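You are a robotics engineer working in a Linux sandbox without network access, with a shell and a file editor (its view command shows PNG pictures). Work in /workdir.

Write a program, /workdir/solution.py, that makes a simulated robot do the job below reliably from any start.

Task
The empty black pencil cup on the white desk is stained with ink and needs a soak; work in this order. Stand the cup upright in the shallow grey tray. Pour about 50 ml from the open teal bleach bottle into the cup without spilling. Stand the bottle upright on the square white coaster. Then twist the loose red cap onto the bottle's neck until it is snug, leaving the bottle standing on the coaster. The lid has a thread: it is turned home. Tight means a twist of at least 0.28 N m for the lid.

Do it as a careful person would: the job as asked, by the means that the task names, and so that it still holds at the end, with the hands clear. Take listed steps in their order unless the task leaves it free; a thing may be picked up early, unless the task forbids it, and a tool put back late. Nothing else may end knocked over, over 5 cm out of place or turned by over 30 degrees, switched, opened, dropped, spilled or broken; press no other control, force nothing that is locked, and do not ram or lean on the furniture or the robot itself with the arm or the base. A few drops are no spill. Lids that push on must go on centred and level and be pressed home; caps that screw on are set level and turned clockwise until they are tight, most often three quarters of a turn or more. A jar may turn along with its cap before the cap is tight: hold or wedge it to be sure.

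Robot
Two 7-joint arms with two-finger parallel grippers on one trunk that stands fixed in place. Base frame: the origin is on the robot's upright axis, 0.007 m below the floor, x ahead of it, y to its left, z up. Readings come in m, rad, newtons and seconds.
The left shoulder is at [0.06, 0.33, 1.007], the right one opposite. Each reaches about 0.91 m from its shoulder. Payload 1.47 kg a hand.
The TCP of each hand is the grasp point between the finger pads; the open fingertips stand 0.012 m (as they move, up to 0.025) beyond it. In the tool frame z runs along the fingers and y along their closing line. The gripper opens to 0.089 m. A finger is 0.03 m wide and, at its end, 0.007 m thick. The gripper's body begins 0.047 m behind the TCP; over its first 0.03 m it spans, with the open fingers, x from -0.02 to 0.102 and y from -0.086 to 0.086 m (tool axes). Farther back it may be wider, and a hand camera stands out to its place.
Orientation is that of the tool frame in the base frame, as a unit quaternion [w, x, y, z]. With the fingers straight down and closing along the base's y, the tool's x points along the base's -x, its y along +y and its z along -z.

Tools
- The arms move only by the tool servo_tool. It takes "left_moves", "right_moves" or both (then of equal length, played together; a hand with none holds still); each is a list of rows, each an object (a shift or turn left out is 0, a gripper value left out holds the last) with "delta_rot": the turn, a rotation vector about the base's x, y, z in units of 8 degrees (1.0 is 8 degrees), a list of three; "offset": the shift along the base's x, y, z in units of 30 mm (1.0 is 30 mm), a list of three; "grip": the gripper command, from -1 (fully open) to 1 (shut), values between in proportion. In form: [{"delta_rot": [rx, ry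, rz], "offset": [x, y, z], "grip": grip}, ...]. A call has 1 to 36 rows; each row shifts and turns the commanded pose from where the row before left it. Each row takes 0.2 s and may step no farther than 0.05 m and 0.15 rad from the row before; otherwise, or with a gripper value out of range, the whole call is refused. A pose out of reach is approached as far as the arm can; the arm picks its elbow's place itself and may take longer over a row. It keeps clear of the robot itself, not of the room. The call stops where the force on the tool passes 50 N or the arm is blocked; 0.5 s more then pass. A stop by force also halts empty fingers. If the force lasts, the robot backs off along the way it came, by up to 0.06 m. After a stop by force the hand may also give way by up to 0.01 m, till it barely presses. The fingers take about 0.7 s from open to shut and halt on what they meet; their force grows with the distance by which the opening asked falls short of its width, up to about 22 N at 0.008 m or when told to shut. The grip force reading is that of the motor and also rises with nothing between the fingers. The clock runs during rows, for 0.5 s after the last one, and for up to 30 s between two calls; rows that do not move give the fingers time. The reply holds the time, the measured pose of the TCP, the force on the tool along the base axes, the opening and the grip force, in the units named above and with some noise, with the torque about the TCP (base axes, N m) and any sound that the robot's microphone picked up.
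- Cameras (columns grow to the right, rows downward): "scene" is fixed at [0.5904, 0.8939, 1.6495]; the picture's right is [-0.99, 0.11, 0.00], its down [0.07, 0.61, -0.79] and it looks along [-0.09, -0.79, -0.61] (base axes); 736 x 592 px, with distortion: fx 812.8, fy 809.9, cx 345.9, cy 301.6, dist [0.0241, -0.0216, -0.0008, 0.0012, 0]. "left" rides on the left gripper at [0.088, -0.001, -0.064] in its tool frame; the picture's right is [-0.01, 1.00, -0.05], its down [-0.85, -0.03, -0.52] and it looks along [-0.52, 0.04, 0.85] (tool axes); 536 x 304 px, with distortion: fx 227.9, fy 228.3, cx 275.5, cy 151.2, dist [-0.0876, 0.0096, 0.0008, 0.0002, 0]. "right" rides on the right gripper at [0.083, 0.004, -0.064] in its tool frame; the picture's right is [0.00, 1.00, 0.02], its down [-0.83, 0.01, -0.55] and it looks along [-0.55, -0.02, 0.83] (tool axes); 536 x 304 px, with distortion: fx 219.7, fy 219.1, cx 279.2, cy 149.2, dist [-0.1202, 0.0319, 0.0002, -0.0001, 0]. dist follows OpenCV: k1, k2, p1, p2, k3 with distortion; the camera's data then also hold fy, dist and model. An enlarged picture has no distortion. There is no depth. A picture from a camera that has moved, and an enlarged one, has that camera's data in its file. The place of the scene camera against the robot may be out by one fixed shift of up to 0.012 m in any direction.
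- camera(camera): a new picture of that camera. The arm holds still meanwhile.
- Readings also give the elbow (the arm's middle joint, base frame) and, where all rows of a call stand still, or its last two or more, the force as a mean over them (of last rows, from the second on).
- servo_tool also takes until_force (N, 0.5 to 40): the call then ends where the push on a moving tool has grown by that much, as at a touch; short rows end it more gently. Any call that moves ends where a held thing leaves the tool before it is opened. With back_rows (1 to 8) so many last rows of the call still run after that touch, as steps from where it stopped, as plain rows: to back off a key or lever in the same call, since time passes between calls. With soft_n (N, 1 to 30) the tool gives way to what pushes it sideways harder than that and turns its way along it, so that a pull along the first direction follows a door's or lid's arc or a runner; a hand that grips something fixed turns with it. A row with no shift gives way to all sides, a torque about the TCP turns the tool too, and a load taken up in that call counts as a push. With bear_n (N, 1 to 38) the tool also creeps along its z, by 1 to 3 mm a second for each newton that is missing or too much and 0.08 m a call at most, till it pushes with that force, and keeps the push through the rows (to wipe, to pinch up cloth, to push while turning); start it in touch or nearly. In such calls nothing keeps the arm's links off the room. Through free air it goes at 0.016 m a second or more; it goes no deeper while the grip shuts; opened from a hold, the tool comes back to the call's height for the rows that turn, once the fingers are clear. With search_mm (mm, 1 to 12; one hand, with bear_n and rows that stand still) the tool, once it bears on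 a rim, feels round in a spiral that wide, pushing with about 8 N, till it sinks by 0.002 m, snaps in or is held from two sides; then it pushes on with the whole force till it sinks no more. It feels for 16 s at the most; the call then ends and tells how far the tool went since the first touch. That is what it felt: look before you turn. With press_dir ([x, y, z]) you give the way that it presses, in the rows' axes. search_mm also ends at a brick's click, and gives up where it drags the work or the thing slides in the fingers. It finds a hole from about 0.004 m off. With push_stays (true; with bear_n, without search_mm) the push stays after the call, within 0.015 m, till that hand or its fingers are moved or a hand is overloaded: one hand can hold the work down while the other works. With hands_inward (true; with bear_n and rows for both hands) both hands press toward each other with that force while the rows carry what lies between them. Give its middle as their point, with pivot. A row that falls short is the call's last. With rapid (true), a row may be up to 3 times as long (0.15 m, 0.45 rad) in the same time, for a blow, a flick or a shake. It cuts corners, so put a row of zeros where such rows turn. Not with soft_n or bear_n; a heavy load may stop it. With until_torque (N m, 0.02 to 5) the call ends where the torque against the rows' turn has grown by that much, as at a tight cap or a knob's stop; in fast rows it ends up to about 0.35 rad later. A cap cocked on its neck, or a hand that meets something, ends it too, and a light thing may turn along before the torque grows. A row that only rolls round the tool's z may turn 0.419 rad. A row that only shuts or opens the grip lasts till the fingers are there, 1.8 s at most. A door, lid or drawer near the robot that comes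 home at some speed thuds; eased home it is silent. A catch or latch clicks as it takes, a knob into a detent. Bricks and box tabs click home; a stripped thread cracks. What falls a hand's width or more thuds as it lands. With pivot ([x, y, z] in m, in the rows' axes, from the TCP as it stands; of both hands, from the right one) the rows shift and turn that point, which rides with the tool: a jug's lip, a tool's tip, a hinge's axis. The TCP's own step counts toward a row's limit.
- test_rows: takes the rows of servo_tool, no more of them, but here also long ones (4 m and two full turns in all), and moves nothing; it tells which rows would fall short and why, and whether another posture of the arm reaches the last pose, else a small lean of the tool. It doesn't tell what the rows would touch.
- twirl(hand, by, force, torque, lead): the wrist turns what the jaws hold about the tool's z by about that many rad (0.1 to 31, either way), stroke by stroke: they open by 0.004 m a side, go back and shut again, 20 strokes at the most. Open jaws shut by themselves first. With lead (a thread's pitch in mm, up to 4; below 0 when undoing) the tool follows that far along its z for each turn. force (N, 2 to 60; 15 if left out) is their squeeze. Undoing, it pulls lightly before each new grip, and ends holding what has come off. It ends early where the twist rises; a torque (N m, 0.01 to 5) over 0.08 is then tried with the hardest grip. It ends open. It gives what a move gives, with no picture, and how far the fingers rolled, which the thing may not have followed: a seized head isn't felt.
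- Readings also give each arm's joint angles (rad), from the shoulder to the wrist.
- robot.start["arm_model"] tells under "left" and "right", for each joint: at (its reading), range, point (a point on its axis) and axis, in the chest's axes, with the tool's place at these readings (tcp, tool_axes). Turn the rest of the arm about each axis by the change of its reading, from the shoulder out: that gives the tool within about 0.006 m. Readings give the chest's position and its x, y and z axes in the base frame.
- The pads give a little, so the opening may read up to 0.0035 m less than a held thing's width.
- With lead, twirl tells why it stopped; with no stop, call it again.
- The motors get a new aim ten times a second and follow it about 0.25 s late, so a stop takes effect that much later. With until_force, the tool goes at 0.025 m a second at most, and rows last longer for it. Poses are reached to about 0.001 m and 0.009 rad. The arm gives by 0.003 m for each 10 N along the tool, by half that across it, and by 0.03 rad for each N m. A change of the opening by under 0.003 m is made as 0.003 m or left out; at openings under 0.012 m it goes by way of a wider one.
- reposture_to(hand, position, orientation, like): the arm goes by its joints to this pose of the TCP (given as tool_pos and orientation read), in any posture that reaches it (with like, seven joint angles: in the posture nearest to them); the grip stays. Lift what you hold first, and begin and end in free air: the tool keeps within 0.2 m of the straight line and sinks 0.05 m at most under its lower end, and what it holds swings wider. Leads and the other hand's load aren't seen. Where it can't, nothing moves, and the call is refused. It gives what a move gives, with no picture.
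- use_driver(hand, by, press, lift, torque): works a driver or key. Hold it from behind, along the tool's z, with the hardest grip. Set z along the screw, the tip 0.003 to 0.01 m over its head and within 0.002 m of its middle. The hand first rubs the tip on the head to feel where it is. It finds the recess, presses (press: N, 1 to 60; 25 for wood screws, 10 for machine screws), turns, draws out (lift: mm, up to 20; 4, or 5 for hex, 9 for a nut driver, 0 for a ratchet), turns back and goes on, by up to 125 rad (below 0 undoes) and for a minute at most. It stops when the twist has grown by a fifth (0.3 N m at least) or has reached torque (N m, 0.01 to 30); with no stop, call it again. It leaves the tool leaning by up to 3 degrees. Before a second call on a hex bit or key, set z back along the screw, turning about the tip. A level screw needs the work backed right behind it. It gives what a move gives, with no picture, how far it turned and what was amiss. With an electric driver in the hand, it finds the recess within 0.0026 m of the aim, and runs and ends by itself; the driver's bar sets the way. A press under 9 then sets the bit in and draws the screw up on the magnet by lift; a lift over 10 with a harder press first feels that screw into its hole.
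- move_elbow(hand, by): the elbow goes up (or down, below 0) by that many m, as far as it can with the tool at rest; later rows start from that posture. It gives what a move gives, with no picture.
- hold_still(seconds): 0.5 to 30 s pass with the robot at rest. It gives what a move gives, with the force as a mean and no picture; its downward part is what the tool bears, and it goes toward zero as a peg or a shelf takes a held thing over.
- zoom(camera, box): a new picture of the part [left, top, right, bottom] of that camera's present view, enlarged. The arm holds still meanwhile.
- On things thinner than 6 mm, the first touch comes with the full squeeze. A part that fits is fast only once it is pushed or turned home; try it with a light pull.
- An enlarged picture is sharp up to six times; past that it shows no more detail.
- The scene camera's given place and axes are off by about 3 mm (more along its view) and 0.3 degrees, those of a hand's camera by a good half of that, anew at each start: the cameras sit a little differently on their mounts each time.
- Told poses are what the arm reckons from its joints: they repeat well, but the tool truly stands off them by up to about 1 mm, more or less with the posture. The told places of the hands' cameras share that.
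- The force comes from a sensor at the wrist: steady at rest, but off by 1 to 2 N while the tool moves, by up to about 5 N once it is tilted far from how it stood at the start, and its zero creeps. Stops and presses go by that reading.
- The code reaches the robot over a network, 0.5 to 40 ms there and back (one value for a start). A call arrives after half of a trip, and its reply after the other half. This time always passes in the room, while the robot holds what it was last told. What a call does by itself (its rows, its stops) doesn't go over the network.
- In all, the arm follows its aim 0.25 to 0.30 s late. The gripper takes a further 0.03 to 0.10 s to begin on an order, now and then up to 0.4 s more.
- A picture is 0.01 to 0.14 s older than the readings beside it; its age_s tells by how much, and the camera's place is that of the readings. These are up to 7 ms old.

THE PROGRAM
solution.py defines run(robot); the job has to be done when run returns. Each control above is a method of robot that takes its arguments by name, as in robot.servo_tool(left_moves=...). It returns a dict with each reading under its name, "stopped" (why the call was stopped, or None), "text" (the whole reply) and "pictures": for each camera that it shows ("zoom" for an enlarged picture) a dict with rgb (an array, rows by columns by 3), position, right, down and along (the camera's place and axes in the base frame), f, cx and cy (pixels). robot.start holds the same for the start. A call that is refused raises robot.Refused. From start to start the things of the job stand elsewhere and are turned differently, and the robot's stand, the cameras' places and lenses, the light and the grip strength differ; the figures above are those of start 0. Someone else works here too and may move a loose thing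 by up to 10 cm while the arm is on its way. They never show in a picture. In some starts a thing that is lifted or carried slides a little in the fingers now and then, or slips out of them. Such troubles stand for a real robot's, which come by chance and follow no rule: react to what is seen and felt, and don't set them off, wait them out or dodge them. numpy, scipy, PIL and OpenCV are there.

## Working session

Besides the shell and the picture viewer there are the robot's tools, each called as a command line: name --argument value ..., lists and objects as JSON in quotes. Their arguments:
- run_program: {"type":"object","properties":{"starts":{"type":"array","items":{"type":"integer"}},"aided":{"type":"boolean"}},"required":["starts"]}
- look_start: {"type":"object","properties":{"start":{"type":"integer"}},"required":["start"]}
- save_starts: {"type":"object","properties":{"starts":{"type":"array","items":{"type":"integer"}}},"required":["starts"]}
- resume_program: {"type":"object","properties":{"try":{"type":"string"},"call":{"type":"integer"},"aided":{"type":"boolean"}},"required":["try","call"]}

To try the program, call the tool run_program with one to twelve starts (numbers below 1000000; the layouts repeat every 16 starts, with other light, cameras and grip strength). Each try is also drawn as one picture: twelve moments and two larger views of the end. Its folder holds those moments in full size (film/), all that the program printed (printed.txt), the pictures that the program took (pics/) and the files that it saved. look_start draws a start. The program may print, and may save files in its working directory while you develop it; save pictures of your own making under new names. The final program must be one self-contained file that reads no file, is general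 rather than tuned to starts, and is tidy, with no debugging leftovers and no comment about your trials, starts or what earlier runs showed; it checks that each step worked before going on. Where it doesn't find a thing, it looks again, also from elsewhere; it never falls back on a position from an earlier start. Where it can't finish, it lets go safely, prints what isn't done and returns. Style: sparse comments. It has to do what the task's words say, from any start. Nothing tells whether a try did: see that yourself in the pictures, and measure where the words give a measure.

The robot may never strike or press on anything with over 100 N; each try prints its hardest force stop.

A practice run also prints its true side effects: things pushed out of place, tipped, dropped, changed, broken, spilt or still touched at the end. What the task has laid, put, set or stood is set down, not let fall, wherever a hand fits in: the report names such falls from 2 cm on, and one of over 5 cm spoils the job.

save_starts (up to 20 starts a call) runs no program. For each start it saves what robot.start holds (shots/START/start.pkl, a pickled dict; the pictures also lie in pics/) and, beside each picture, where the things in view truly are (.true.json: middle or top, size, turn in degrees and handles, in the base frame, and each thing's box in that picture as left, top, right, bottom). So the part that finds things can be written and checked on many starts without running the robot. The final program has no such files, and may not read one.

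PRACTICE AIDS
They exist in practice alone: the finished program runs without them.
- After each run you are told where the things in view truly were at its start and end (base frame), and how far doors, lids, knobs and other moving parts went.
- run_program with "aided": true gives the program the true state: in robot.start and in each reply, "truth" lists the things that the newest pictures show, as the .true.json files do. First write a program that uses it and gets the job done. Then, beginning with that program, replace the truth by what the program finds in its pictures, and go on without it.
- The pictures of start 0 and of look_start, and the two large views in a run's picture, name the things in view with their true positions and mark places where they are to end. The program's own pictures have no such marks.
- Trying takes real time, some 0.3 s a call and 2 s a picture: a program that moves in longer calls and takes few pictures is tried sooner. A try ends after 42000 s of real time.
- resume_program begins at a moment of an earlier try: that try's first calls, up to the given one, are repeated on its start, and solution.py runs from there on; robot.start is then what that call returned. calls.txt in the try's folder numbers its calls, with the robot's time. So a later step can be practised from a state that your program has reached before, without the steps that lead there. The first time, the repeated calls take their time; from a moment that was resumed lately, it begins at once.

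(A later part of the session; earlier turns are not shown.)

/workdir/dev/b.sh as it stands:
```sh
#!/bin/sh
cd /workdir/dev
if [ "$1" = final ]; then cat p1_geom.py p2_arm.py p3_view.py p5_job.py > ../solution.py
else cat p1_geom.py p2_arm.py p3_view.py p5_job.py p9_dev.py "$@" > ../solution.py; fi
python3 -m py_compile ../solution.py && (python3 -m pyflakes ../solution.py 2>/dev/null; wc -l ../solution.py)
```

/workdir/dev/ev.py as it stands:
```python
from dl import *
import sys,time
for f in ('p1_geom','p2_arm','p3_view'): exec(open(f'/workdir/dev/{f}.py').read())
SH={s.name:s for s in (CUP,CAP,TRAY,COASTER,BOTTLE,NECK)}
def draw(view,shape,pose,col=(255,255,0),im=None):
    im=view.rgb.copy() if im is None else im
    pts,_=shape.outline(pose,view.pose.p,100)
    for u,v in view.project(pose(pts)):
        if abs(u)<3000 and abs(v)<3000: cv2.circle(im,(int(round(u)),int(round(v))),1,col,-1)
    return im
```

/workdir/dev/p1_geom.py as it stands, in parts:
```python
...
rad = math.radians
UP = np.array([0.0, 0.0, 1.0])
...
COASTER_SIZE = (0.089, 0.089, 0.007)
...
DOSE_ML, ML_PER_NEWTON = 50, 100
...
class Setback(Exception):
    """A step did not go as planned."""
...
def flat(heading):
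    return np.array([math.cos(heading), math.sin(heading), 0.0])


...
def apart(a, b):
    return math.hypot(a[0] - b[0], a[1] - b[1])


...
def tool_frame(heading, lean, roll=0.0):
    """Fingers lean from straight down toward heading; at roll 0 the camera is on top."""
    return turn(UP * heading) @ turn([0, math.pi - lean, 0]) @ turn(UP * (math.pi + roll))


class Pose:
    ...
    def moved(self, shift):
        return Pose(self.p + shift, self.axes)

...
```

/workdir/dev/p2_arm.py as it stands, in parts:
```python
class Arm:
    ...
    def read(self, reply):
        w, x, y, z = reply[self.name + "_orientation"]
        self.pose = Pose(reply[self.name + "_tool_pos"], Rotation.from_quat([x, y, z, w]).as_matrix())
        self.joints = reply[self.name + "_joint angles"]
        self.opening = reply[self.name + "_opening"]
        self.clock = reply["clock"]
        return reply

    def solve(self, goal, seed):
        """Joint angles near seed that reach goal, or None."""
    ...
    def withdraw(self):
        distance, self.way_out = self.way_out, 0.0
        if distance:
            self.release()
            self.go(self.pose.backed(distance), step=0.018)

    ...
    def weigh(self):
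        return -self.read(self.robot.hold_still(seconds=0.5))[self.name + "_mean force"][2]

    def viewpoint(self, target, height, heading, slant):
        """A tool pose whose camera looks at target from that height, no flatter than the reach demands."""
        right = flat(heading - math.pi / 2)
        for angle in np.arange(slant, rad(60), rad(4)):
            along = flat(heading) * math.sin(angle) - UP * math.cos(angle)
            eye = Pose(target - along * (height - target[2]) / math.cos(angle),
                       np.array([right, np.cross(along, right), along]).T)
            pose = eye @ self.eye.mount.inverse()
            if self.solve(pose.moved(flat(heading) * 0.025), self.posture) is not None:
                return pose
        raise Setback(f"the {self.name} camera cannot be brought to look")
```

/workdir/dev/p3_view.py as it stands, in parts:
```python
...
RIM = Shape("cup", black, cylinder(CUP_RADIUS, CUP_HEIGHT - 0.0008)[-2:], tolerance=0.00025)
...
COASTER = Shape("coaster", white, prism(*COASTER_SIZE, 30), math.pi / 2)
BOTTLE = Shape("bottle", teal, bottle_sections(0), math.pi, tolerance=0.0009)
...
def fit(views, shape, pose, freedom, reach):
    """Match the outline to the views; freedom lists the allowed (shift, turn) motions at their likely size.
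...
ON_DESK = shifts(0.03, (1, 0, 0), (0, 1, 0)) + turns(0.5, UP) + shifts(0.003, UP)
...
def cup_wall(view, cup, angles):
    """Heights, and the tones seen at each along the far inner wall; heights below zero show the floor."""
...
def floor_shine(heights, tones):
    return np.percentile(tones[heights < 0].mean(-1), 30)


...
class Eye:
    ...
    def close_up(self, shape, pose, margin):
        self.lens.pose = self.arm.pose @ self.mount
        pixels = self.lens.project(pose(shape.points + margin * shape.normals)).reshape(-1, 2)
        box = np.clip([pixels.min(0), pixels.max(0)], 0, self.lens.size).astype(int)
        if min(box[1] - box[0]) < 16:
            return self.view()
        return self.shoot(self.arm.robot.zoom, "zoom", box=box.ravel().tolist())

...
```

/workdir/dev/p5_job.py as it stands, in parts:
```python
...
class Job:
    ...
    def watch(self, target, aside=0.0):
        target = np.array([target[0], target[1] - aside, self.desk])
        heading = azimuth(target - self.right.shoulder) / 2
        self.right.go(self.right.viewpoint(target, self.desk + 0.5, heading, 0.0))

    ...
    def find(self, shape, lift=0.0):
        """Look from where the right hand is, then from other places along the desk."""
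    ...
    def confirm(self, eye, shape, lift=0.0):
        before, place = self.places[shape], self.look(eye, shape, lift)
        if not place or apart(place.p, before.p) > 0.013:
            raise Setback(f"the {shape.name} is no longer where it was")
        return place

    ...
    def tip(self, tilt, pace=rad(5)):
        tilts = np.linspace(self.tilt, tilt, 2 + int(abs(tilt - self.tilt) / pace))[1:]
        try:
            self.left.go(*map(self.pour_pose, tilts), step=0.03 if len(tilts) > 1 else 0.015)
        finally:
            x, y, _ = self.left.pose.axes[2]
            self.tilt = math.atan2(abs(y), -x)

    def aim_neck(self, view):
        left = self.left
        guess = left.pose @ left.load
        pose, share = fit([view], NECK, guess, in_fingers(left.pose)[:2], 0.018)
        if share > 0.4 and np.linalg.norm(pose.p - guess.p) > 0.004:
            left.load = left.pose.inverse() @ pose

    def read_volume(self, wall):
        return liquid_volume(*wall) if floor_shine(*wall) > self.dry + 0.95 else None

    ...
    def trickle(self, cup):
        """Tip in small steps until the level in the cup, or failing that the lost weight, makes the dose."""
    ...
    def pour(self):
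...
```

```bash
cd /workdir/dev && cat p5_job.py p9_dev.py
```

```text
RIGHT_POSTURE = (0.0, 0.0, 0.0, 1.8, 0.0, 1.3, 0.0)
CUP_POSTURE = (-0.9, 0.7, 1.3, 2.3, -2.0, 0.9, -1.2)
BOTTLE_POSTURE = (0.3, 0.3, 0.5, 2.2, -2.2, 1.06, -0.7)
CUP_HEADING = rad(12)
CUP_LOOKOUT = Pose((0.5, 0.26, 1.15), tool_frame(CUP_HEADING, rad(38), math.pi))
CUP_CARRY, BOTTLE_CARRY = 0.035, 0.025
CAP_OPENING = 0.052
HAND_CORNERS = np.array([(x, side * y, z) for side in (-1, 1) for xs, y, z in (
    ((-0.015, 0.015), 0.033, 0.021), ((-0.015, 0.015), 0.039, -0.015), ((-0.018, 0.018), 0.055, -0.03),
    ((-0.02, 0.02), 0.074, -0.05), ((-0.022, 0.037), 0.05, -0.047), ((-0.056, 0.111), 0.025, -0.07)) for x in xs])


def cup_grasp(cup):
    """Pinch the cup's left wall with a low hand, to pass under the lamp."""
    axes = tool_frame(CUP_HEADING, rad(58), math.pi)
    corner = cup.p + flat(CUP_HEADING + math.pi / 2) * 0.039 + flat(CUP_HEADING) * 0.01 + UP * (CUP_HEIGHT - 0.019)
    return Pose(corner - axes @ (0.015, 0, 0.025), axes)


def cap_grasp(cap, heading, lean):
    tips = cap.p + UP * (0.006 + 0.015 * math.sin(lean)) + flat(heading) * 0.003
    return Pose(tips, tool_frame(heading, lean)).backed(0.023)


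def in_fingers(tool):
    """The ways in which a held thing can move between the pads."""
    x, y, z = tool.axes.T
    return shifts(0.02, x, z) + shifts(0.004, y) + turns(0.2, y) + turns(0.06, x, z)


class Job:
    def __init__(self, robot):
        self.robot = robot
        self.left, self.right = Arm(robot, "left"), Arm(robot, "right")
        self.desk = 0.75
        self.places = {}
        self.rest = self.flow_tilt = self.dry = None
        self.tilt = self.poured = 0.0
        self.cap_seated = False

    def watch(self, target, aside=0.0):
        target = np.array([target[0], target[1] - aside, self.desk])
        heading = azimuth(target - self.right.shoulder) / 2
        self.right.go(self.right.viewpoint(target, self.desk + 0.5, heading, 0.0))

    def look(self, eye, shape, lift=0.0, everywhere=False):
        last = self.places.get(shape)
        if everywhere or not last:
            place = eye.locate(shape, np.array([0.68, eye.arm.pose.p[1], self.desk + lift]), 0.4)
        else:
            last = last.moved(UP * (self.desk + lift - last.p[2]))
            place = eye.locate(shape, last.p, 0.15, last)
        if place:
            self.places[shape] = place
        return place

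    def find(self, shape, lift=0.0):
        """Look from where the right hand is, then from other places along the desk."""
        place = self.look(self.right.eye, shape, lift)
        for y in (-0.15, -0.38, 0.05):
            if not place:
                self.watch((0.68, y))
                place = self.look(self.right.eye, shape, lift, everywhere=True)
        if not place:
            raise Setback(f"the {shape.name} is not to be seen standing on the desk")
        return place

    def confirm(self, eye, shape, lift=0.0):
        before, place = self.places[shape], self.look(eye, shape, lift)
        if not place or apart(place.p, before.p) > 0.013:
            raise Setback(f"the {shape.name} is no longer where it was")
        return place

    def check_load(self, arm, eye):
        """Measure how the held thing now sits in the fingers."""
        shape = arm.held
        if not arm.holds(shape):
            raise Setback(f"the {shape.name} left the fingers")
        guess = arm.pose @ arm.load
        view = eye.close_up(shape, guess, 0.025)
        pose, share = max((fit([view], shape, guess, in_fingers(arm.pose), reach) for reach in (0.006, 0.013, 0.028)),
                          key=lambda each: each[1])
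        if share < 0.3:
            raise Setback(f"the {shape.name} cannot be made out in the fingers")
        arm.load = arm.pose.inverse() @ pose
        self.places[shape] = Pose(pose.p, turn(UP * pose.yaw))

    def approach(self, arm, eye, shape, grasp_at, stops):
        """Close in by stages, looking at each whether the thing is still there."""
        arm.release_width = arm.opening
        too_deep = (arm.pose.p - grasp_at(self.places[shape]).backed(stops[0]).p) @ arm.pose.axes[:, 2]
        if too_deep > 0.01:
            arm.go(arm.pose.backed(too_deep))
        for distance in stops:
            arm.way_out = stops[0] - distance
            arm.go(grasp_at(self.places[shape]).backed(distance))
            self.confirm(eye, shape)
        grasp = grasp_at(self.places[shape])
        arm.way_out = stops[0]
        arm.go(grasp.backed(stops[-1] - 0.005))
        if arm.feel(grasp, 5):
            if np.linalg.norm(arm.pose.p - grasp.p) > 0.004:
                raise Setback(f"the hand met something on its way to the {shape.name}")
            arm.go(arm.pose.backed(0.004))
        return self.confirm(eye, shape)

    def survey(self):
        """Find the desk's height from two views of the bottle."""
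        self.right.adopt(RIGHT_POSTURE, Pose((0.55, -0.12, 1.16), tool_frame(rad(10), rad(32))))
        self.watch(self.find(BOTTLE).p)
        bottle = self.find(BOTTLE)
        views = [self.right.eye.close_up(BOTTLE, bottle, 0.02)]
        self.watch(bottle.p, aside=0.2)
        views.append(self.right.eye.close_up(BOTTLE, bottle, 0.025))
        bottle, share = fit(views, BOTTLE, bottle, ON_DESK + shifts(0.03, UP), 0.02)
        if share < 0.5:
            raise Setback("two views of the bottle disagree")
        self.desk, self.places[BOTTLE] = bottle.p[2], bottle

    def take_cup(self):
        left = self.left
        self.watch(self.places[BOTTLE].p)
        tray = self.find(TRAY)
        left.adopt(CUP_POSTURE, CUP_LOOKOUT)
        if not self.look(left.eye, CUP):
            self.find(CUP)
        self.watch(tray.p, aside=0.18)
        left.grip(0.022)
        cup = self.approach(left, left.eye, CUP, cup_grasp, (0.12, 0.055))
        left.grasp(CUP, cup, (0.0012, 0.014))
        # The lamp leaves little headroom, so the cup rises while it comes forward.
        gap = np.linalg.norm(np.maximum(abs(tray.inverse()(cup.p)) - np.divide(TRAY_SIZE, 2), 0)) - CUP_RADIUS
        run_up = np.clip(gap - 0.01, 0, 0.06)
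        left.go(left.pose.moved(UP * (0.04 - run_up / 2)), left.pose.moved(UP * 0.04 - flat(0.1) * run_up), step=0.012)

    def place_cup(self):
        left = self.left
        if not left.holds(CUP):
            self.take_cup()
        for _ in range(4):
            self.check_load(left, left.eye)
            goal = left.bearing(self.find(TRAY).p + UP * TRAY_FLOOR, left.taken_at.axes)
            if apart(goal.p, left.pose.p) < 0.006:
                break
            above = goal.moved(UP * (CUP_CARRY - TRAY_FLOOR))
            left.go(left.pose.moved(UP * max(0.0, above.p[2] - left.pose.p[2])), above, step=0.02)
        else:
            raise Setback("the cup does not come to rest over the tray")
        left.set_down(goal)
        self.desk = (left.pose @ left.load).p[2] - TRAY_FLOOR - 0.0015
        left.way_out = 0.09
        left.withdraw()
        left.go(CUP_LOOKOUT.moved((0, 0.07, 0)))
        along, across, _ = self.find(TRAY).inverse()(self.find(CUP, TRAY_FLOOR).p)
        if abs(along) > 0.045 or abs(across) > 0.014:
            raise Setback("the cup is not in the middle of the tray")

    def side_heading(self, place):
        return azimuth(place - self.left.shoulder) + rad(25)

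    def swivel_needed(self, bottle):
        return wrap(self.side_heading(bottle.p) - bottle.yaw, math.pi)

    def bottle_grasp(self, bottle):
        swivel = self.swivel_needed(bottle)
        if not rad(-24) < swivel < rad(18):
            raise Setback("the bottle's wide side faces the hand")
        heading = self.side_heading(bottle.p) - np.clip(swivel, rad(-16), rad(10))
        return Pose(bottle.p + UP * BOTTLE_GRIP_HEIGHT, tool_frame(heading, math.pi / 2, math.pi)).backed(0.002)

    def face_bottle(self):
        """Swivel the bottle by its neck until the left hand can span it."""
        right = self.right
        for _ in range(3):
            self.watch(self.places[BOTTLE].p)
            bottle = self.find(BOTTLE)
            swivel = self.swivel_needed(bottle)
            if right.held or rad(-14) < swivel < rad(9):
                return
            axes = tool_frame(azimuth(bottle.p - right.shoulder) - swivel / 2, 0)
            right.grip(0.07)
            self.approach(right, right.eye, BOTTLE, lambda place: Pose(place.p + UP * 0.254, axes), (0.05,))
            right.grasp(NECK, bottle, (0.024, 0.038))
            right.go(Pose(right.pose.p, turn(UP * swivel) @ axes))
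            self.places[BOTTLE] = Pose(bottle.p, turn(UP * swivel) @ bottle.axes)
            right.withdraw()

    def take_bottle(self):
        left = self.left
        self.face_bottle()
        if left.posture is not BOTTLE_POSTURE:
            left.adopt(BOTTLE_POSTURE, Pose((0.52, 0.26, 1.14), tool_frame(rad(10), math.pi / 2, math.pi)))
            left.go(self.bottle_grasp(self.places[BOTTLE]).backed(0.15).moved((0, 0.1, 0.06)))
        left.grip(0.089)
        self.confirm(self.right.eye, BOTTLE)
        bottle = self.approach(left, self.right.eye, BOTTLE, self.bottle_grasp, (0.13, 0.072))
        empty = left.weigh()
        left.grasp(BOTTLE, bottle, (0.055, 0.078))
        left.go(left.pose.moved(UP * BOTTLE_CARRY), step=0.007)
        if self.flow_tilt is None:
            # A fuller bottle starts to run sooner; begin a few degrees short of that.
            self.flow_tilt = rad(93.5 - 2.3 * np.clip(left.weigh() - empty, 2.5, 10))
        cup = self.places[CUP].p
        self.rest = np.array([(bottle.p[0] + cup[0]) / 2, cup[1] - 0.17, self.desk])

    def pour_pose(self, tilt):
        """The mouth swings from the resting place to just over the cup, the bottle's foot clear of the desk."""
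        heading = self.side_heading(self.rest)
        across = flat(heading + math.pi / 2)
        axes = turn(-flat(heading) * tilt) @ tool_frame(heading, math.pi / 2, math.pi)
        cos, sin = math.cos(tilt), math.sin(tilt)
        mouth = self.places[CUP].p - across * (0.012 + NECK_RADIUS * cos)
        mouth += (self.rest - mouth) * max(0.0, 1 - tilt / rad(50)) ** 1.5
        mouth[2] = self.desk + max(TRAY_FLOOR + CUP_HEIGHT + 0.012 + 0.045 * cos + NECK_RADIUS * sin,
                                   BOTTLE_CARRY + MOUTH_HEIGHT * cos + 0.045 * sin,
                                   BOTTLE_CARRY + (MOUTH_HEIGHT - BOTTLE_GRIP_HEIGHT) * cos + 0.095 * sin)
        return Pose(mouth - axes @ self.left.load(UP * MOUTH_HEIGHT), axes)

    def tip(self, tilt, pace=rad(5)):
        tilts = np.linspace(self.tilt, tilt, 2 + int(abs(tilt - self.tilt) / pace))[1:]
        try:
            self.left.go(*map(self.pour_pose, tilts), step=0.03 if len(tilts) > 1 else 0.015)
        finally:
            x, y, _ = self.left.pose.axes[2]
            self.tilt = math.atan2(abs(y), -x)

    def aim_neck(self, view):
        left = self.left
        guess = left.pose @ left.load
        pose, share = fit([view], NECK, guess, in_fingers(left.pose)[:2], 0.018)
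        if share > 0.4 and np.linalg.norm(pose.p - guess.p) > 0.004:
            left.load = left.pose.inverse() @ pose

    def read_volume(self, wall):
        return liquid_volume(*wall) if floor_shine(*wall) > self.dry + 0.95 else None

    def inspect_cup(self):
        """Look into the cup at a slant, and return its exact pose in that view."""
        right = self.right
        target = self.places[CUP].p + UP * 0.05
        right.go(right.viewpoint(target, self.desk + 0.47, azimuth(target - right.shoulder), rad(24)))
        cup = self.confirm(right.eye, CUP, TRAY_FLOOR)
        view = right.eye.close_up(RIM, cup, 0.008)
        cup, share = fit([view], RIM, cup, ON_DESK[:2], 0.006)
        if share < 0.35:
            raise Setback("the cup's rim cannot be made out")
        wall = cup_wall(view, cup, (-20, 40))
        self.dry = self.dry or floor_shine(*wall)
        self.poured = self.read_volume(wall) or self.poured
        return cup

    def trickle(self, cup):
        """Tip in small steps until the level in the cup, or failing that the lost weight, makes the dose."""
        left, eye = self.left, self.right.eye
        before, wet = self.poured, self.poured > 0
        full, weights, levels = [], [], []
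        tilt, rate = self.flow_tilt, 0.0
        while tilt < rad(104):
            tilt += rad(0.7 if not wet else 0.35 if rate < 2 else 0.05)
            self.tip(tilt, rad(1.5))
            self.flow_tilt = max(self.flow_tilt, tilt - rad(1.5))
            weights.append(left.weigh())
            view = eye.close_up(RIM, cup, 0.016)
            rim, share = fit([view], RIM, cup, ON_DESK[:2], 0.006)
            if share < 0.25 or apart(rim.p, cup.p) > 0.002:
                raise Setback("the cup has moved")
            wall = cup_wall(view, cup, (5, 45))
            volume = self.read_volume(wall)
            if not wet or len(full) < 3:
                full.append(weights[-1])
            wet = wet or floor_shine(*wall) > self.dry + 0.25
            if volume:
                levels.append((left.clock, volume))
                clocks, volumes = np.array(levels[-3:]).T
                rate = np.clip(np.polyfit(clocks, volumes, 1)[0], 1, 6) if len(clocks) > 1 else 3
                self.poured = np.mean(volumes + rate * (left.clock - clocks))
                wait = (DOSE_ML - self.poured) / rate - 0.3
                if wait < 1.5:
                    return time.sleep(max(wait, 0))
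            elif len(weights) > len(full) + 2:
                self.poured = before + (np.mean(full) - np.mean(weights[-3:])) * ML_PER_NEWTON
                if self.poured > DOSE_ML:
                    return None
            self.aim_neck(view)
        raise Setback("too little runs from the bottle")

    def pour(self):
        left = self.left
        if not left.holds(BOTTLE):
            self.take_bottle()
        self.watch(self.places[BOTTLE].p, aside=0.15)
        self.check_load(left, self.right.eye)
        for _ in range(4):
            cup = self.inspect_cup()
            if self.poured > DOSE_ML - 7:
                return
            self.tip(0)
            try:
                self.tip(self.flow_tilt - rad(14))
                self.check_load(left, self.right.eye)
                self.trickle(cup)
            finally:
                self.tip(0)
        raise Setback("the cup holds too little")

    def take_cap(self):
        right = self.right
        self.watch((0.7, self.rest[1]), aside=0.2)
        self.watch(self.find(CAP).p, aside=0.02)
        cap = self.find(CAP)
        room = room_around(right.eye.close_up(CAP, cap, 0.11), cap.p)

        def merit(choice):
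            grasp = cap_grasp(cap, *choice)
            gap = min(room(grasp.backed(distance)(HAND_CORNERS)).min() for distance in (0, 0.02, 0.04))
            return min(gap, 0.015) - 0.004 * abs(choice[0] - rad(20)) - 0.008 * abs(choice[1] - rad(22))

        choices = [(rad(heading), rad(lean)) for heading in range(-20, 61, 10) for lean in (14, 22, 30, 38)]
        for choice in sorted(choices, key=merit, reverse=True):
            grasp = cap_grasp(cap, *choice).moved((0.015, 0, 0))
            if all(right.solve(grasp.backed(distance), RIGHT_POSTURE) is not None for distance in (0, 0.14)):
                break
        else:
            raise Setback("the cap is out of reach")
        right.grip(CAP_OPENING)
        cap = self.approach(right, right.eye, CAP, lambda place: cap_grasp(place, *choice), (0.14, 0.045))
        right.grasp(CAP, cap, (0.026, 0.04))
        right.go(right.pose.moved(UP * 0.008), right.pose.backed(0.14), step=0.015)
        right.way_out = 0.0

    def stand_bottle(self):
        """The cap is fetched first: the right forearm passes low over the coaster on the way to it."""
        left, right = self.left, self.right
        if not left.holds(BOTTLE):
            self.take_bottle()
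        if not right.holds(CAP):
            self.tip(0)
            self.take_cap()
        self.watch(self.rest, aside=0.17)
        coaster = self.find(COASTER)
        self.check_load(left, right.eye)
        spot = coaster.p + UP * COASTER_SIZE[2]
        axes = tool_frame(self.side_heading(spot), math.pi / 2, math.pi)
        foot = (left.pose @ left.load).p
        route = (foot[:2], (min(foot[0], spot[0]), spot[1]), spot[:2])
        left.go(*(left.bearing(np.array([x, y, spot[2] + 0.018]), axes) for x, y in route), step=0.015)
        self.watch(spot, aside=0.16)
        self.check_load(left, right.eye)
        self.check_coaster()
        left.go(left.bearing(spot + UP * 0.012, axes))
        left.set_down(left.bearing(spot, axes))
        left.release()
        self.check_coaster()
        if apart(self.find(BOTTLE, COASTER_SIZE[2]).p, spot) > 0.014:
            raise Setback("the bottle is not in the middle of the coaster")

    def check_coaster(self):
        """The bottle hides much of the coaster: see a part of it in its place, or at least none elsewhere."""
        coaster, eye = self.places[COASTER], self.right.eye
        place, share = eye.measure(COASTER, coaster, ON_DESK)
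        if share < 0.3:
            place = eye.locate(COASTER, coaster.p, 0.15) or coaster
        if apart(place.p, coaster.p) > 0.012:
            self.places[COASTER] = place
            raise Setback("the coaster is no longer where it was")

    def seat_cap(self):
        left, right = self.left, self.right
        bottle = self.places[BOTTLE]
        heading = azimuth(bottle.p - right.shoulder)
        axes = turn(UP * (heading - right.taken_at.yaw)) @ right.taken_at.axes
        right.go(right.bearing(bottle(UP * (MOUTH_HEIGHT + 0.03)) - flat(heading) * 0.06, axes))
        bottle = self.confirm(right.eye, BOTTLE, COASTER_SIZE[2])
        mouth = np.array([*bottle.p[:2], self.desk + COASTER_SIZE[2] + MOUTH_HEIGHT])
        for height in (0.022, 0.01):
            self.check_load(right, right.eye)
            right.go(right.bearing(mouth + UP * height, axes), step=0.015)
        above = right.pose
        right.feel(above.moved(-UP * 0.042), 4)
        if above.p[2] - right.pose.p[2] < 0.024:
            right.servo([{}] * 3, bear_n=6, search_mm=6, press_dir=[0, 0, -1])
        if not 0.024 < above.p[2] - right.pose.p[2] < 0.041:
            right.go(above.moved(UP * 0.02), step=0.01)
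            raise Setback("the cap did not go onto the neck")
        self.places[CAP] = Pose((right.pose @ right.load).p)
        self.cap_seated = True
        right.release_width, right.way_out = 0.06, 0.045
        right.release()

    def sight_cap(self):
        freedom = shifts(0.01, *np.eye(3)) + turns(0.1, *np.eye(3)[:2])
        cap, share = self.right.eye.measure(CAP, self.places[CAP], freedom)
        if share < 0.35:
            raise Setback("the cap cannot be made out on the neck")
        self.places[CAP] = Pose(cap(CAP.middle) - CAP.middle)
        return cap

    def close_bottle(self):
        left, right = self.left, self.right
        if not self.cap_seated and not right.holds(CAP):
            left.withdraw()
            self.stand_bottle()
        if not left.holds(BOTTLE):
            left.grasp(BOTTLE, self.places[BOTTLE], (0.055, 0.078))
        if not self.cap_seated:
            self.seat_cap()
        axes = tool_frame(azimuth(self.places[CAP].p - right.shoulder), 0)
        right.go(Pose(self.places[CAP].p + UP * 0.029, axes))
        self.sight_cap()
        right.go(Pose(self.places[CAP].p + UP * 0.029, axes))
        for _ in range(5):
            reply = right.read(self.robot.twirl(hand="right", by=7, force=20, torque=CAP_TORQUE, lead=3.5))
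            if "torque asked" in (reply["stopped"] or "") and reply["fingers rolled"] < 0.2:
                break
        else:
            raise Setback("the cap does not come tight")
        self.sight_cap()
        right.way_out = 0.045
        right.withdraw()
        left.withdraw()
        self.watch(self.places[BOTTLE].p, aside=0.16)
        self.confirm(right.eye, BOTTLE, COASTER_SIZE[2])

    def recover(self):
        """Draw back each hand that holds nothing it should keep."""
        for arm in (self.right, self.left):
            arm.read(self.robot.hold_still(seconds=0.5))
            if not any(map(arm.holds, (CUP, BOTTLE, CAP))):
                arm.held = None
                arm.withdraw()

    def let_go(self, arm):
        """Put what the hand holds back where it was taken, and draw back."""
        if arm.held and arm.holds(arm.held):
            if np.linalg.norm(arm.pose.p - arm.taken_at.p) > 0.005:
                arm.go(arm.taken_at.backed(0.14) if arm.held is CAP else arm.taken_at.moved(UP * 0.025), step=0.02)
                arm.feel(arm.taken_at.moved(-UP * 0.01), 3.5)
            arm.way_out = 0.09
        arm.withdraw()

    def attempt(self, action, *arguments):
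        try:
            action(*arguments)
        except (Setback, self.robot.Refused) as trouble:
            print(f"Setback: {trouble}.")
            return False
        return True


def run(robot):
    job = Job(robot)
    steps = [(job.survey, "find the desk"), (job.place_cup, "stand the cup in the tray"),
             (job.pour, "pour 50 ml into the cup"), (job.stand_bottle, "stand the bottle on the coaster"),
             (job.close_bottle, "twist the cap tight")]
    for index, (step, _) in enumerate(steps):
        for _ in range(5):
            if job.attempt(step):
                break
            job.attempt(job.recover)
        else:
            for arm in (job.right, job.left):
                job.attempt(job.let_go, arm)
            print("Not done: " + "; ".join(name for _, name in steps[index:]) + ".")
            return
    print(f"Done; the cup holds about {job.poured:.0f} ml.")


# ---- development logging only ----
import pickle, sys, traceback
np.set_printoptions(precision=4, suppress=True, linewidth=220)
_LOG = open("log.txt", "w"); _FITS = []; _TRUTH = {}; _N = [0]; _T0 = [0.0]; _CLOCK = [0.0]
_KEYS = {"cup": ("pencil cup", .095), "tray": ("stone tray", .02), "bottle": ("bleach bottle", .263), "neck": ("bleach bottle", .263),
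         "coaster": ("transfer coaster", .007), "cap": ("lid", .028), "finger": ("-", 0)}
def note(*a): print(*a, file=_LOG, flush=True)
def _watch(r):
    for t in r.get("truth") or []:
        t = dict(t); t.setdefault("tilt", 0); t.setdefault("yaw", 0); t["n"] = _N[0]
        if "centre" not in t: continue
        if t["name"] not in [k for k, _ in _KEYS.values()]: t["name"] += str(t.get("size"))
        o = _TRUTH.get(t["name"])
        if o and (np.linalg.norm(np.subtract(o["centre"], t["centre"])) > 0.003 or abs(o["tilt"] - t["tilt"]) > 2):
            note("      TRUE moved", t["name"], t["centre"], t["yaw"], t["tilt"])
        _TRUTH[t["name"]] = t
def _where():
    names = [f.name for f in traceback.extract_stack() if f.name in vars(Job)]
    return ">".join(n for n in names if n not in ("attempt", "__init__"))
class _Robot:
    def __init__(self, robot): self._r = robot; self.start = robot.start; self.Refused = robot.Refused; _watch(robot.start)
    def __getattr__(self, name):
        f = getattr(self._r, name)
        def call(**k):
            cpu = time.process_time() - _T0[0]
            try: r = f(**k)
            except self.Refused as e:
                note("REFUSED", name, e); raise
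            finally: _T0[0] = time.process_time()
            _N[0] += 1; _CLOCK[0] = r.get("clock", _CLOCK[0])
            h = k.get("hand") or k.get("camera") or ("right" if "right_moves" in k else "left")
            if name in ("camera", "zoom"): note(_N[0], "cpu%.1f" % cpu if cpu > .5 else "", name, h, _where())
            else:
                opts = {a: (len(b) if a.endswith("moves") else b) for a, b in k.items() if a not in ("hand", "position", "orientation", "like")}
                note(_N[0], "%.1f" % _CLOCK[0], "cpu%.1f" % cpu if cpu > .5 else "", name.replace("servo_tool", ""), " ".join("%s=%s" % (a.replace("_moves", ""), b) for a, b in opts.items()), r[h + "_tool_pos"], "open", r[h + "_opening"], "F", r.get(h + "_mean force") or r[h + "_wrist_force"],
                     "STOP " + str(r["stopped"])[:110] if r["stopped"] else "", r.get("fingers rolled", ""), _where())
                extra = {a: b for a, b in r.items() if not a.startswith(("left", "right", "chest", "stopped")) and a not in ("clock", "text", "stopped", "pictures", "truth", "fingers rolled")}
                if extra: note("      extra", extra)
            _watch(r)
            return r
        return call
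_fit = fit
def fit(views, shape, pose, freedom, reach):
    p, share = _fit(views, shape, pose, freedom, reach)
    key, h = _KEYS[shape.name]; t = _TRUTH.get(key); err = ""
    if t and t["n"] == _N[0]:
        err = "ERR %s yaw %.0f tilt %.1f/%s" % (((p(UP * h / 2) - t["centre"]) * 1e3).round(1), math.degrees(wrap(p.yaw - rad(t["yaw"]), shape.period or 1e-6)), math.degrees(p.tilt), t["tilt"])
    same = _FITS and _FITS[-1]["n"] == _N[0] and np.linalg.norm(_FITS[-1]["got"][0] - p.p) < 0.001 and abs(_FITS[-1]["share"] - share) < .06
    if not same: note("    fit#%d" % len(_FITS), shape.name, "share %.2f" % share, p.p, "yaw %.0f tilt %.1f" % (math.degrees(p.yaw), math.degrees(p.tilt)), "d", ((p(shape.middle) - pose(shape.middle)) * 1e3).round(1), err)
    _FITS.append(dict(n=_N[0], shape=[k for k, v in globals().items() if v is shape][0], guess=(pose.p, pose.axes), freedom=freedom, reach=reach, got=(p.p, p.axes), share=share, truth=t, where=_where()))
    return p, share
_volume = Job.read_volume
def _read_volume(self, wall):
    v = _volume(self, wall)
    note("    level", v and round(v, 1), "raw", liquid_volume(*wall), "shine %.2f" % floor_shine(*wall), "tilt %.2f" % math.degrees(self.tilt), "poured %.1f" % self.poured)
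    return v
Job.read_volume = _read_volume
_print = print
def print(*a, **k):
    if not k: note("PRINT", *a); a = ("[%d]" % _N[0],) + a
    _print(*a, **k)
_run = run
def run(robot):
    try: _run(_Robot(robot))
    finally: pickle.dump(_FITS, open("fits.pkl", "wb"))
```

View /tmp/m.png

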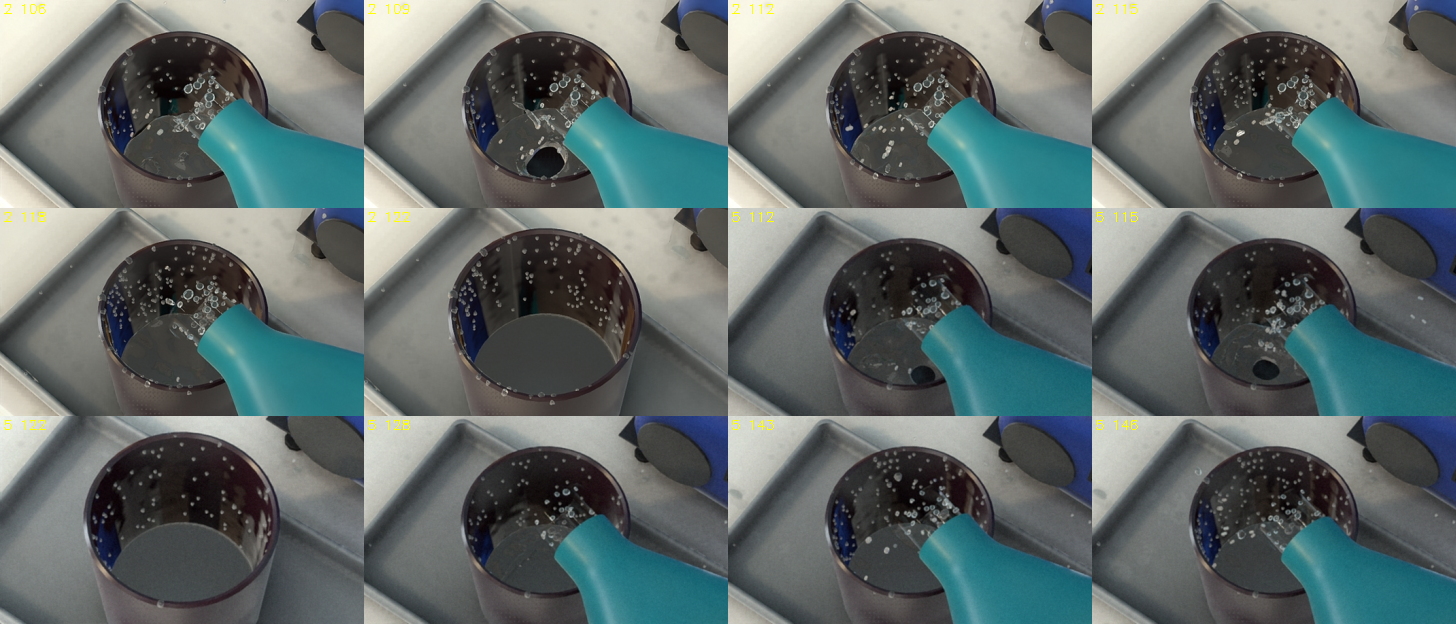

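```bash
cd /workdir/dev && cat rp.py e9.py errs.py; ls /workdir /workdir/runs 2>/dev/null | head -80
```

```text
"""replay helpers: pic(run, call), fits(run); CLI: rp.py RUN cols scale call... | f<fit#>..."""
from ev import *
import json,os
def rdir(run): return sorted(glob.glob(f'/workdir/runs/{run}')+glob.glob(f'/workdir/runs/*_start{run}'))[-1]
def picmap(run):
    d=rdir(run); calls=[int(l.split()[0]) for l in open(d+'/calls.txt') if l.split()[3] in ('camera','zoom')]
    files=sorted((f for f in glob.glob(d+'/pics/*.png') if not os.path.basename(f).startswith('000')),key=lambda f:int(os.path.basename(f).split('_')[0]))
    calls=calls[len(calls)-len(files):]
    return dict(zip(calls,files))
def pic(run,n):
    f=picmap(run)[n]; j=json.load(open(f[:-4]+'.json')); j['rgb']=cv2.imread(f)[...,::-1].copy(); return j
def fits(run): return pickle.load(open(rdir(run)+'/fits.pkl','rb'))
if __name__=='__main__':
    ims=[];lab=[]; run=None
    for a in sys.argv[3:]:
        if ':' in a: run,a=a.split(':')
        if a[0]=='f':
            f=fits(run)[int(a[1:])]; V=View(pic(run,f['n'])); sh=globals()[f['shape']]
            ims.append(draw(V,sh,Pose(*f['got']),im=draw(V,sh,Pose(*f['guess']),(0,160,255)))); lab.append(f"{run} {a} n{f['n']} {f['share']:.2f}")
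        elif a[0]=='m': ims.append(cv2.imread(sorted(glob.glob(rdir(run)+'/film/*'))[int(a[1:])])[...,::-1].copy()); lab.append(f'{run} {a}')
        else: ims.append(pic(run,int(a))['rgb']); lab.append(f'{run} {a}')
    sheet(ims,int(sys.argv[1]),float(sys.argv[2]),labels=lab)
from rp import *
run=sys.argv[1]
ims=[]
for k,f in enumerate(fits(run)):
    if f['shape']=='RIM' and (f['where'].endswith('inspect_cup') or len(sys.argv)>2):
        V=View(pic(run,f['n'])); cup,q=fit([V],RIM,Pose(*f['guess']),ON_DESK[:2],.006)
        print(f['n'],round(q,2),[ (v and round(v,1)) for v in (liquid_volume(*cup_wall(V,cup,a)) for a in ((-20,40),(5,45),(-45,-5),(-15,15),(20,50)))])
"""best fit per picture, with error against truth"""
import sys,re,glob
from rp import rdir
for run in sys.argv[1:]:
    print('==',run); best=None; head=''
    def flush():
        if best and best[0]>=.4: print(head[:48].ljust(48),best[1])
    for l in open(rdir(run)+'/log.txt'):
        m=re.match(r'\s+fit#(\d+) (\w+) share ([\d.]+).*ERR (.*)',l)
        if m:
            if not best or float(m[3])>best[0]: best=(float(m[3]),f'f{m[1]} {m[2]} {m[3]} {m[4]}')
        elif l[0].isdigit():
            if 'trickle' not in head and 'camera' not in head: flush()
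            best=None; head=re.sub(r'cpu\S+|zoom|>look|>confirm|>find','',l.strip()); head=' '.join(head.split())
    flush()
/workdir:
__pycache__
dev
pics
runs
shots
solution.py
start0

/workdir/runs:
002_start1
003_start0
003_start2
004_start1
005_start1
006_start1
007_start1
008_start1
009_start1
010_start1
011_start1
012_start3
013_start3
014_start3
015_start3
016_start3
016_start6
017_start3
017_start6
018_start3
019_start2
020_start2
022_start2
022_start5
```

```bash
cd /workdir/dev && for r in 2 5; do echo == $r; grep -E "level|hold_still.*trickle" ../runs/022_start$r/log.txt | sed -E 's/hold_still.*F//; s/pour>trickle//; s/raw ([0-9]+\.[0-9])[0-9]*/raw \1/' | paste -sd' ' | sed -E 's/(poured [0-9.]+) /\1\n/g' | tr -s ' '; python3 e9.py $r all | tail -n +8; done
```

```text
== 2
 level None raw None shine -2.62 tilt 0.00 poured 0.0
75 95.0 [-0.84, -0.31, -4.72] level None raw None shine -2.75 tilt 85.63 poured 0.0
78 96.9 [-0.58, -0.13, -4.95] level None raw None shine -2.74 tilt 86.10 poured 0.0
81 98.7 [-0.78, -0.27, -4.96] level None raw None shine -2.74 tilt 86.78 poured 0.0
84 100.5 [-0.85, -0.52, -4.93] level None raw None shine -2.72 tilt 87.23 poured 0.0
87 102.3 [-0.75, -0.44, -4.7] level None raw None shine -2.73 tilt 88.28 poured 0.0
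90 104.1 [-0.87, -0.26, -4.71] level None raw None shine -2.74 tilt 88.80 poured 0.0
93 105.9 [-0.79, -0.7, -5.26] level None raw None shine -1.98 tilt 89.72 poured 0.0
96 107.7 [-1.01, -0.28, -4.92] level None raw None shine -1.80 tilt 89.70 poured 0.0
99 109.5 [-0.78, -0.48, -4.81] level None raw None shine -2.37 tilt 90.58 poured 0.0
102 111.3 [-0.7, -0.43, -4.68] level None raw None shine -1.71 tilt 90.40 poured 0.0
105 113.1 [-0.87, 0.05, -4.79] level None raw None shine -1.01 tilt 90.98 poured 8.7
108 115.0 [-0.56, -0.33, -4.7] level 23.3 raw 23.2 shine -1.01 tilt 91.49 poured 13.0
111 116.8 [-0.72, -0.4, -4.46] level 16.8 raw 16.7 shine -0.98 tilt 91.32 poured 23.3
114 118.5 [-0.65, -0.29, -4.52] level 41.0 raw 40.9 shine -1.02 tilt 91.72 poured 20.9
117 120.4 [-0.9, -0.63, -4.52] level 54.0 raw 54.0 shine -1.02 tilt 91.72 poured 35.6
 level 52.2 raw 52.1 shine -0.98 tilt 0.16 poured 48.3
94 0.74 [None, None, None, None, None]
97 0.76 [None, None, None, 15.8, None]
100 0.78 [None, None, None, 88.5, None]
103 0.74 [None, None, None, None, None]
106 0.69 [None, None, None, None, None]
109 0.81 [29.8, 26.1, None, 30.7, 26.1]
112 0.75 [27.0, 17.7, None, 27.9, 17.7]
115 0.73 [41.9, 42.8, None, None, 44.7]
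118 0.81 [54.0, 56.8, None, 52.2, 54.9]
122 0.82 [51.2, 53.1, 42.8, 45.6, 54.0]
== 5
 level None raw 100.5 shine -2.70 tilt 0.00 poured 0.0
81 97.1 [-0.15, -0.17, -5.32] level None raw 69.8 shine -2.79 tilt 86.26 poured 0.0
84 99.1 [-0.39, -0.43, -5.45] level None raw 21.4 shine -2.78 tilt 87.29 poured 0.0
87 101.0 [-0.12, -0.44, -5.35] level None raw 152.7 shine -2.79 tilt 87.85 poured 0.0
90 102.8 [-0.12, -0.41, -5.4] level None raw 136.9 shine -2.78 tilt 88.30 poured 0.0
93 104.7 [-0.21, -0.56, -5.24] level None raw 40.9 shine -2.76 tilt 89.19 poured 0.0
96 106.7 [-0.07, -0.23, -5.54] level None raw 146.2 shine -2.77 tilt 89.92 poured 0.0
99 108.5 [0.0, -0.38, -5.39] level None raw 37.2 shine -2.80 tilt 90.84 poured 0.0
102 110.4 [-0.18, -0.4, -5.35] level None raw None shine -1.86 tilt 91.33 poured 0.0
105 112.2 [-0.05, -0.11, -5.29] level None raw None shine -2.30 tilt 91.34 poured 0.0
108 114.1 [0.02, -0.33, -5.25] level None raw None shine -2.55 tilt 92.01 poured 0.0
111 115.9 [-0.15, -0.35, -5.06] level 14.9 raw 14.9 shine -1.03 tilt 92.53 poured 0.0
114 117.8 [0.07, -0.16, -5.25] level 68.9 raw 68.9 shine -1.04 tilt 92.35 poured 14.9
 level 26.1 raw 26.0 shine -0.82 tilt 0.26 poured 47.6
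127 131.7 [-0.02, -0.17, -5.0] level 27.9 raw 27.9 shine -0.99 tilt 91.54 poured 26.1
130 133.6 [0.12, -0.45, -4.99] level 31.7 raw 31.6 shine -1.00 tilt 91.31 poured 27.9
133 135.4 [-0.15, -0.62, -4.97] level 33.5 raw 33.5 shine -1.03 tilt 91.59 poured 31.7
136 137.2 [0.06, -0.36, -5.09] level 33.5 raw 33.5 shine -1.00 tilt 92.15 poured 33.8
139 139.1 [-0.16, -0.16, -4.87] level 34.5 raw 34.4 shine -1.03 tilt 92.27 poured 34.7
142 140.9 [-0.2, -0.32, -4.8] level 38.2 raw 38.1 shine -0.95 tilt 92.58 poured 35.7
145 142.8 [0.0, -0.34, -4.85] level 44.7 raw 44.7 shine -0.96 tilt 93.19 poured 37.7
148 144.6 [-0.21, -0.32, -4.7] level 48.4 raw 48.4 shine -1.00 tilt 93.19 poured 44.3
 level 51.2 raw 51.2 shine -0.87 tilt 0.08 poured 48.9
100 0.7 [40.0, 38.2, None, None, 105.2]
103 0.72 [None, None, None, 58.7, None]
106 0.72 [None, None, None, 139.7, None]
109 0.72 [None, None, None, None, None]
112 0.67 [14.9, 14.9, None, None, 14.9]
115 0.7 [None, 68.9, None, None, 67.1]
122 0.72 [26.1, 27.9, 16.8, 23.3, 29.8]
128 0.71 [21.4, 27.9, None, 21.4, 122.9]
131 0.69 [29.8, 29.8, None, 25.1, 29.8]
134 0.71 [31.7, 32.6, None, 30.7, 34.5]
137 0.67 [30.7, 33.5, None, 28.9, 34.5]
140 0.67 [32.6, 33.5, None, 31.7, 35.4]
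143 0.69 [34.5, 36.3, None, 31.7, 40.0]
146 0.73 [43.8, 44.7, None, 36.3, 44.7]
149 0.69 [45.6, 47.5, None, 42.8, 47.5]
156 0.77 [52.2, 53.1, 42.8, 46.6, 54.9]
```

```bash
cd /workdir/dev && python3 - <<'E'
import re
def sub(f,a,b):
    s=open(f).read(); assert s.count(a)==1,(f,a,s.count(a)); open(f,'w').write(s.replace(a,b))
s=open('p2_arm.py').read()
i=s.index('    def viewpoint')
s=s[:i]+'''    def viewpoint(self, target, height, heading, slant):
        """A tool pose whose camera sees target past the fingers, no flatter than the reach demands."""
        for angle in np.arange(slant, rad(60), rad(4)):
            axes = tool_frame(heading, angle + rad(22))
            eye = target + (UP - flat(heading) * math.tan(angle)) * (height - target[2])
            pose = Pose(eye - axes @ self.eye.mount.p, axes)
            if self.solve(pose.moved(flat(heading) * 0.025), self.posture) is not None:
                return pose
        raise Setback(f"the {self.name} camera cannot be brought to look")
'''
open('p2_arm.py','w').write(s)
s=open('p5_job.py').read()
i=s.index('    def trickle'); j=s.index('    def pour(self)')
s=s[:i]+'''    def trickle(self, cup):
        """Tip in small steps until the level in the cup, or failing that the lost weight, makes the dose."""
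        left, eye = self.left, self.right.eye
        before = self.poured
        wet = pooled = before > 0
        full, weights = [], []
        tilt, rate = self.flow_tilt, 1.0
        while tilt < rad(104):
            since = left.clock
            tilt += rad(0.7 if not wet else 0.28 if rate < 2 else 0.05)
            self.tip(tilt, rad(1.5))
            self.flow_tilt = max(self.flow_tilt, tilt - rad(1.0))
            weights.append(left.weigh())
            view = eye.close_up(RIM, cup, 0.016)
            rim, share = fit([view], RIM, cup, ON_DESK[:2], 0.006)
            if share < 0.25 or apart(rim.p, cup.p) > 0.002:
                raise Setback("the cup has moved")
            wall = cup_wall(view, cup, (5, 45))
            if not wet or len(full) < 3:
                full.append(weights[-1])
            wet = wet or floor_shine(*wall) > self.dry + 0.25
            if not pooled and floor_shine(*wall) > self.dry + POOL_SHINE:
                pooled, self.poured, rate = True, 8.0, 3.0
            if pooled:
                # The stream ruffles the surface; a reading that no flow could explain is passed over.
                lapse = left.clock - since
                flow = ((self.read_volume(wall) or math.inf) - self.poured) / lapse
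                flow = flow if -1.5 < flow < 10 else rate
                self.poured += flow * lapse
                rate = max(1.0, (rate + flow) / 2)
                wait = (DOSE_ML - self.poured) / rate - 0.3
                if wait < 1.5:
                    return time.sleep(max(wait, 0))
            elif len(weights) > len(full) + 2:
                self.poured = (np.mean(full) - np.mean(weights[-3:])) * ML_PER_NEWTON
                if self.poured > DOSE_ML:
                    return None
            self.aim_neck(view)
        raise Setback("too little runs from the bottle")

'''.replace('''        before = self.poured
        wet = pooled = before > 0
''','''        wet = pooled = self.poured > 0
''')+s[j:]
open('p5_job.py','w').write(s)
sub('p5_job.py','self.dry + 0.95 else','self.dry + POOL_SHINE else')
sub('p5_job.py','CAP_OPENING = 0.052\n','CAP_OPENING = 0.052\nPOOL_SHINE = 0.95\n')
sub('p5_job.py','''        right.way_out = 0.045
        right.withdraw()
        left.withdraw()
        self.watch(self.places[BOTTLE].p, aside=0.16)
        self.confirm(right.eye, BOTTLE, COASTER_SIZE[2])
''','''        right.way_out = 0.045

    def clear_hands(self):
        self.right.withdraw()
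        self.left.withdraw()
        self.watch(self.places[BOTTLE].p)
        if apart(self.find(BOTTLE, COASTER_SIZE[2]).p, self.places[COASTER].p) > 0.02:
            raise Setback("the bottle has not stayed in the middle of the coaster")
''')
sub('p5_job.py','''(job.close_bottle, "twist the cap tight")]''','''(job.close_bottle, "twist the cap tight"), (job.clear_hands, "leave the bottle standing on the coaster")]''')
E
./b.sh
```

```text
1087 ../solution.py
```

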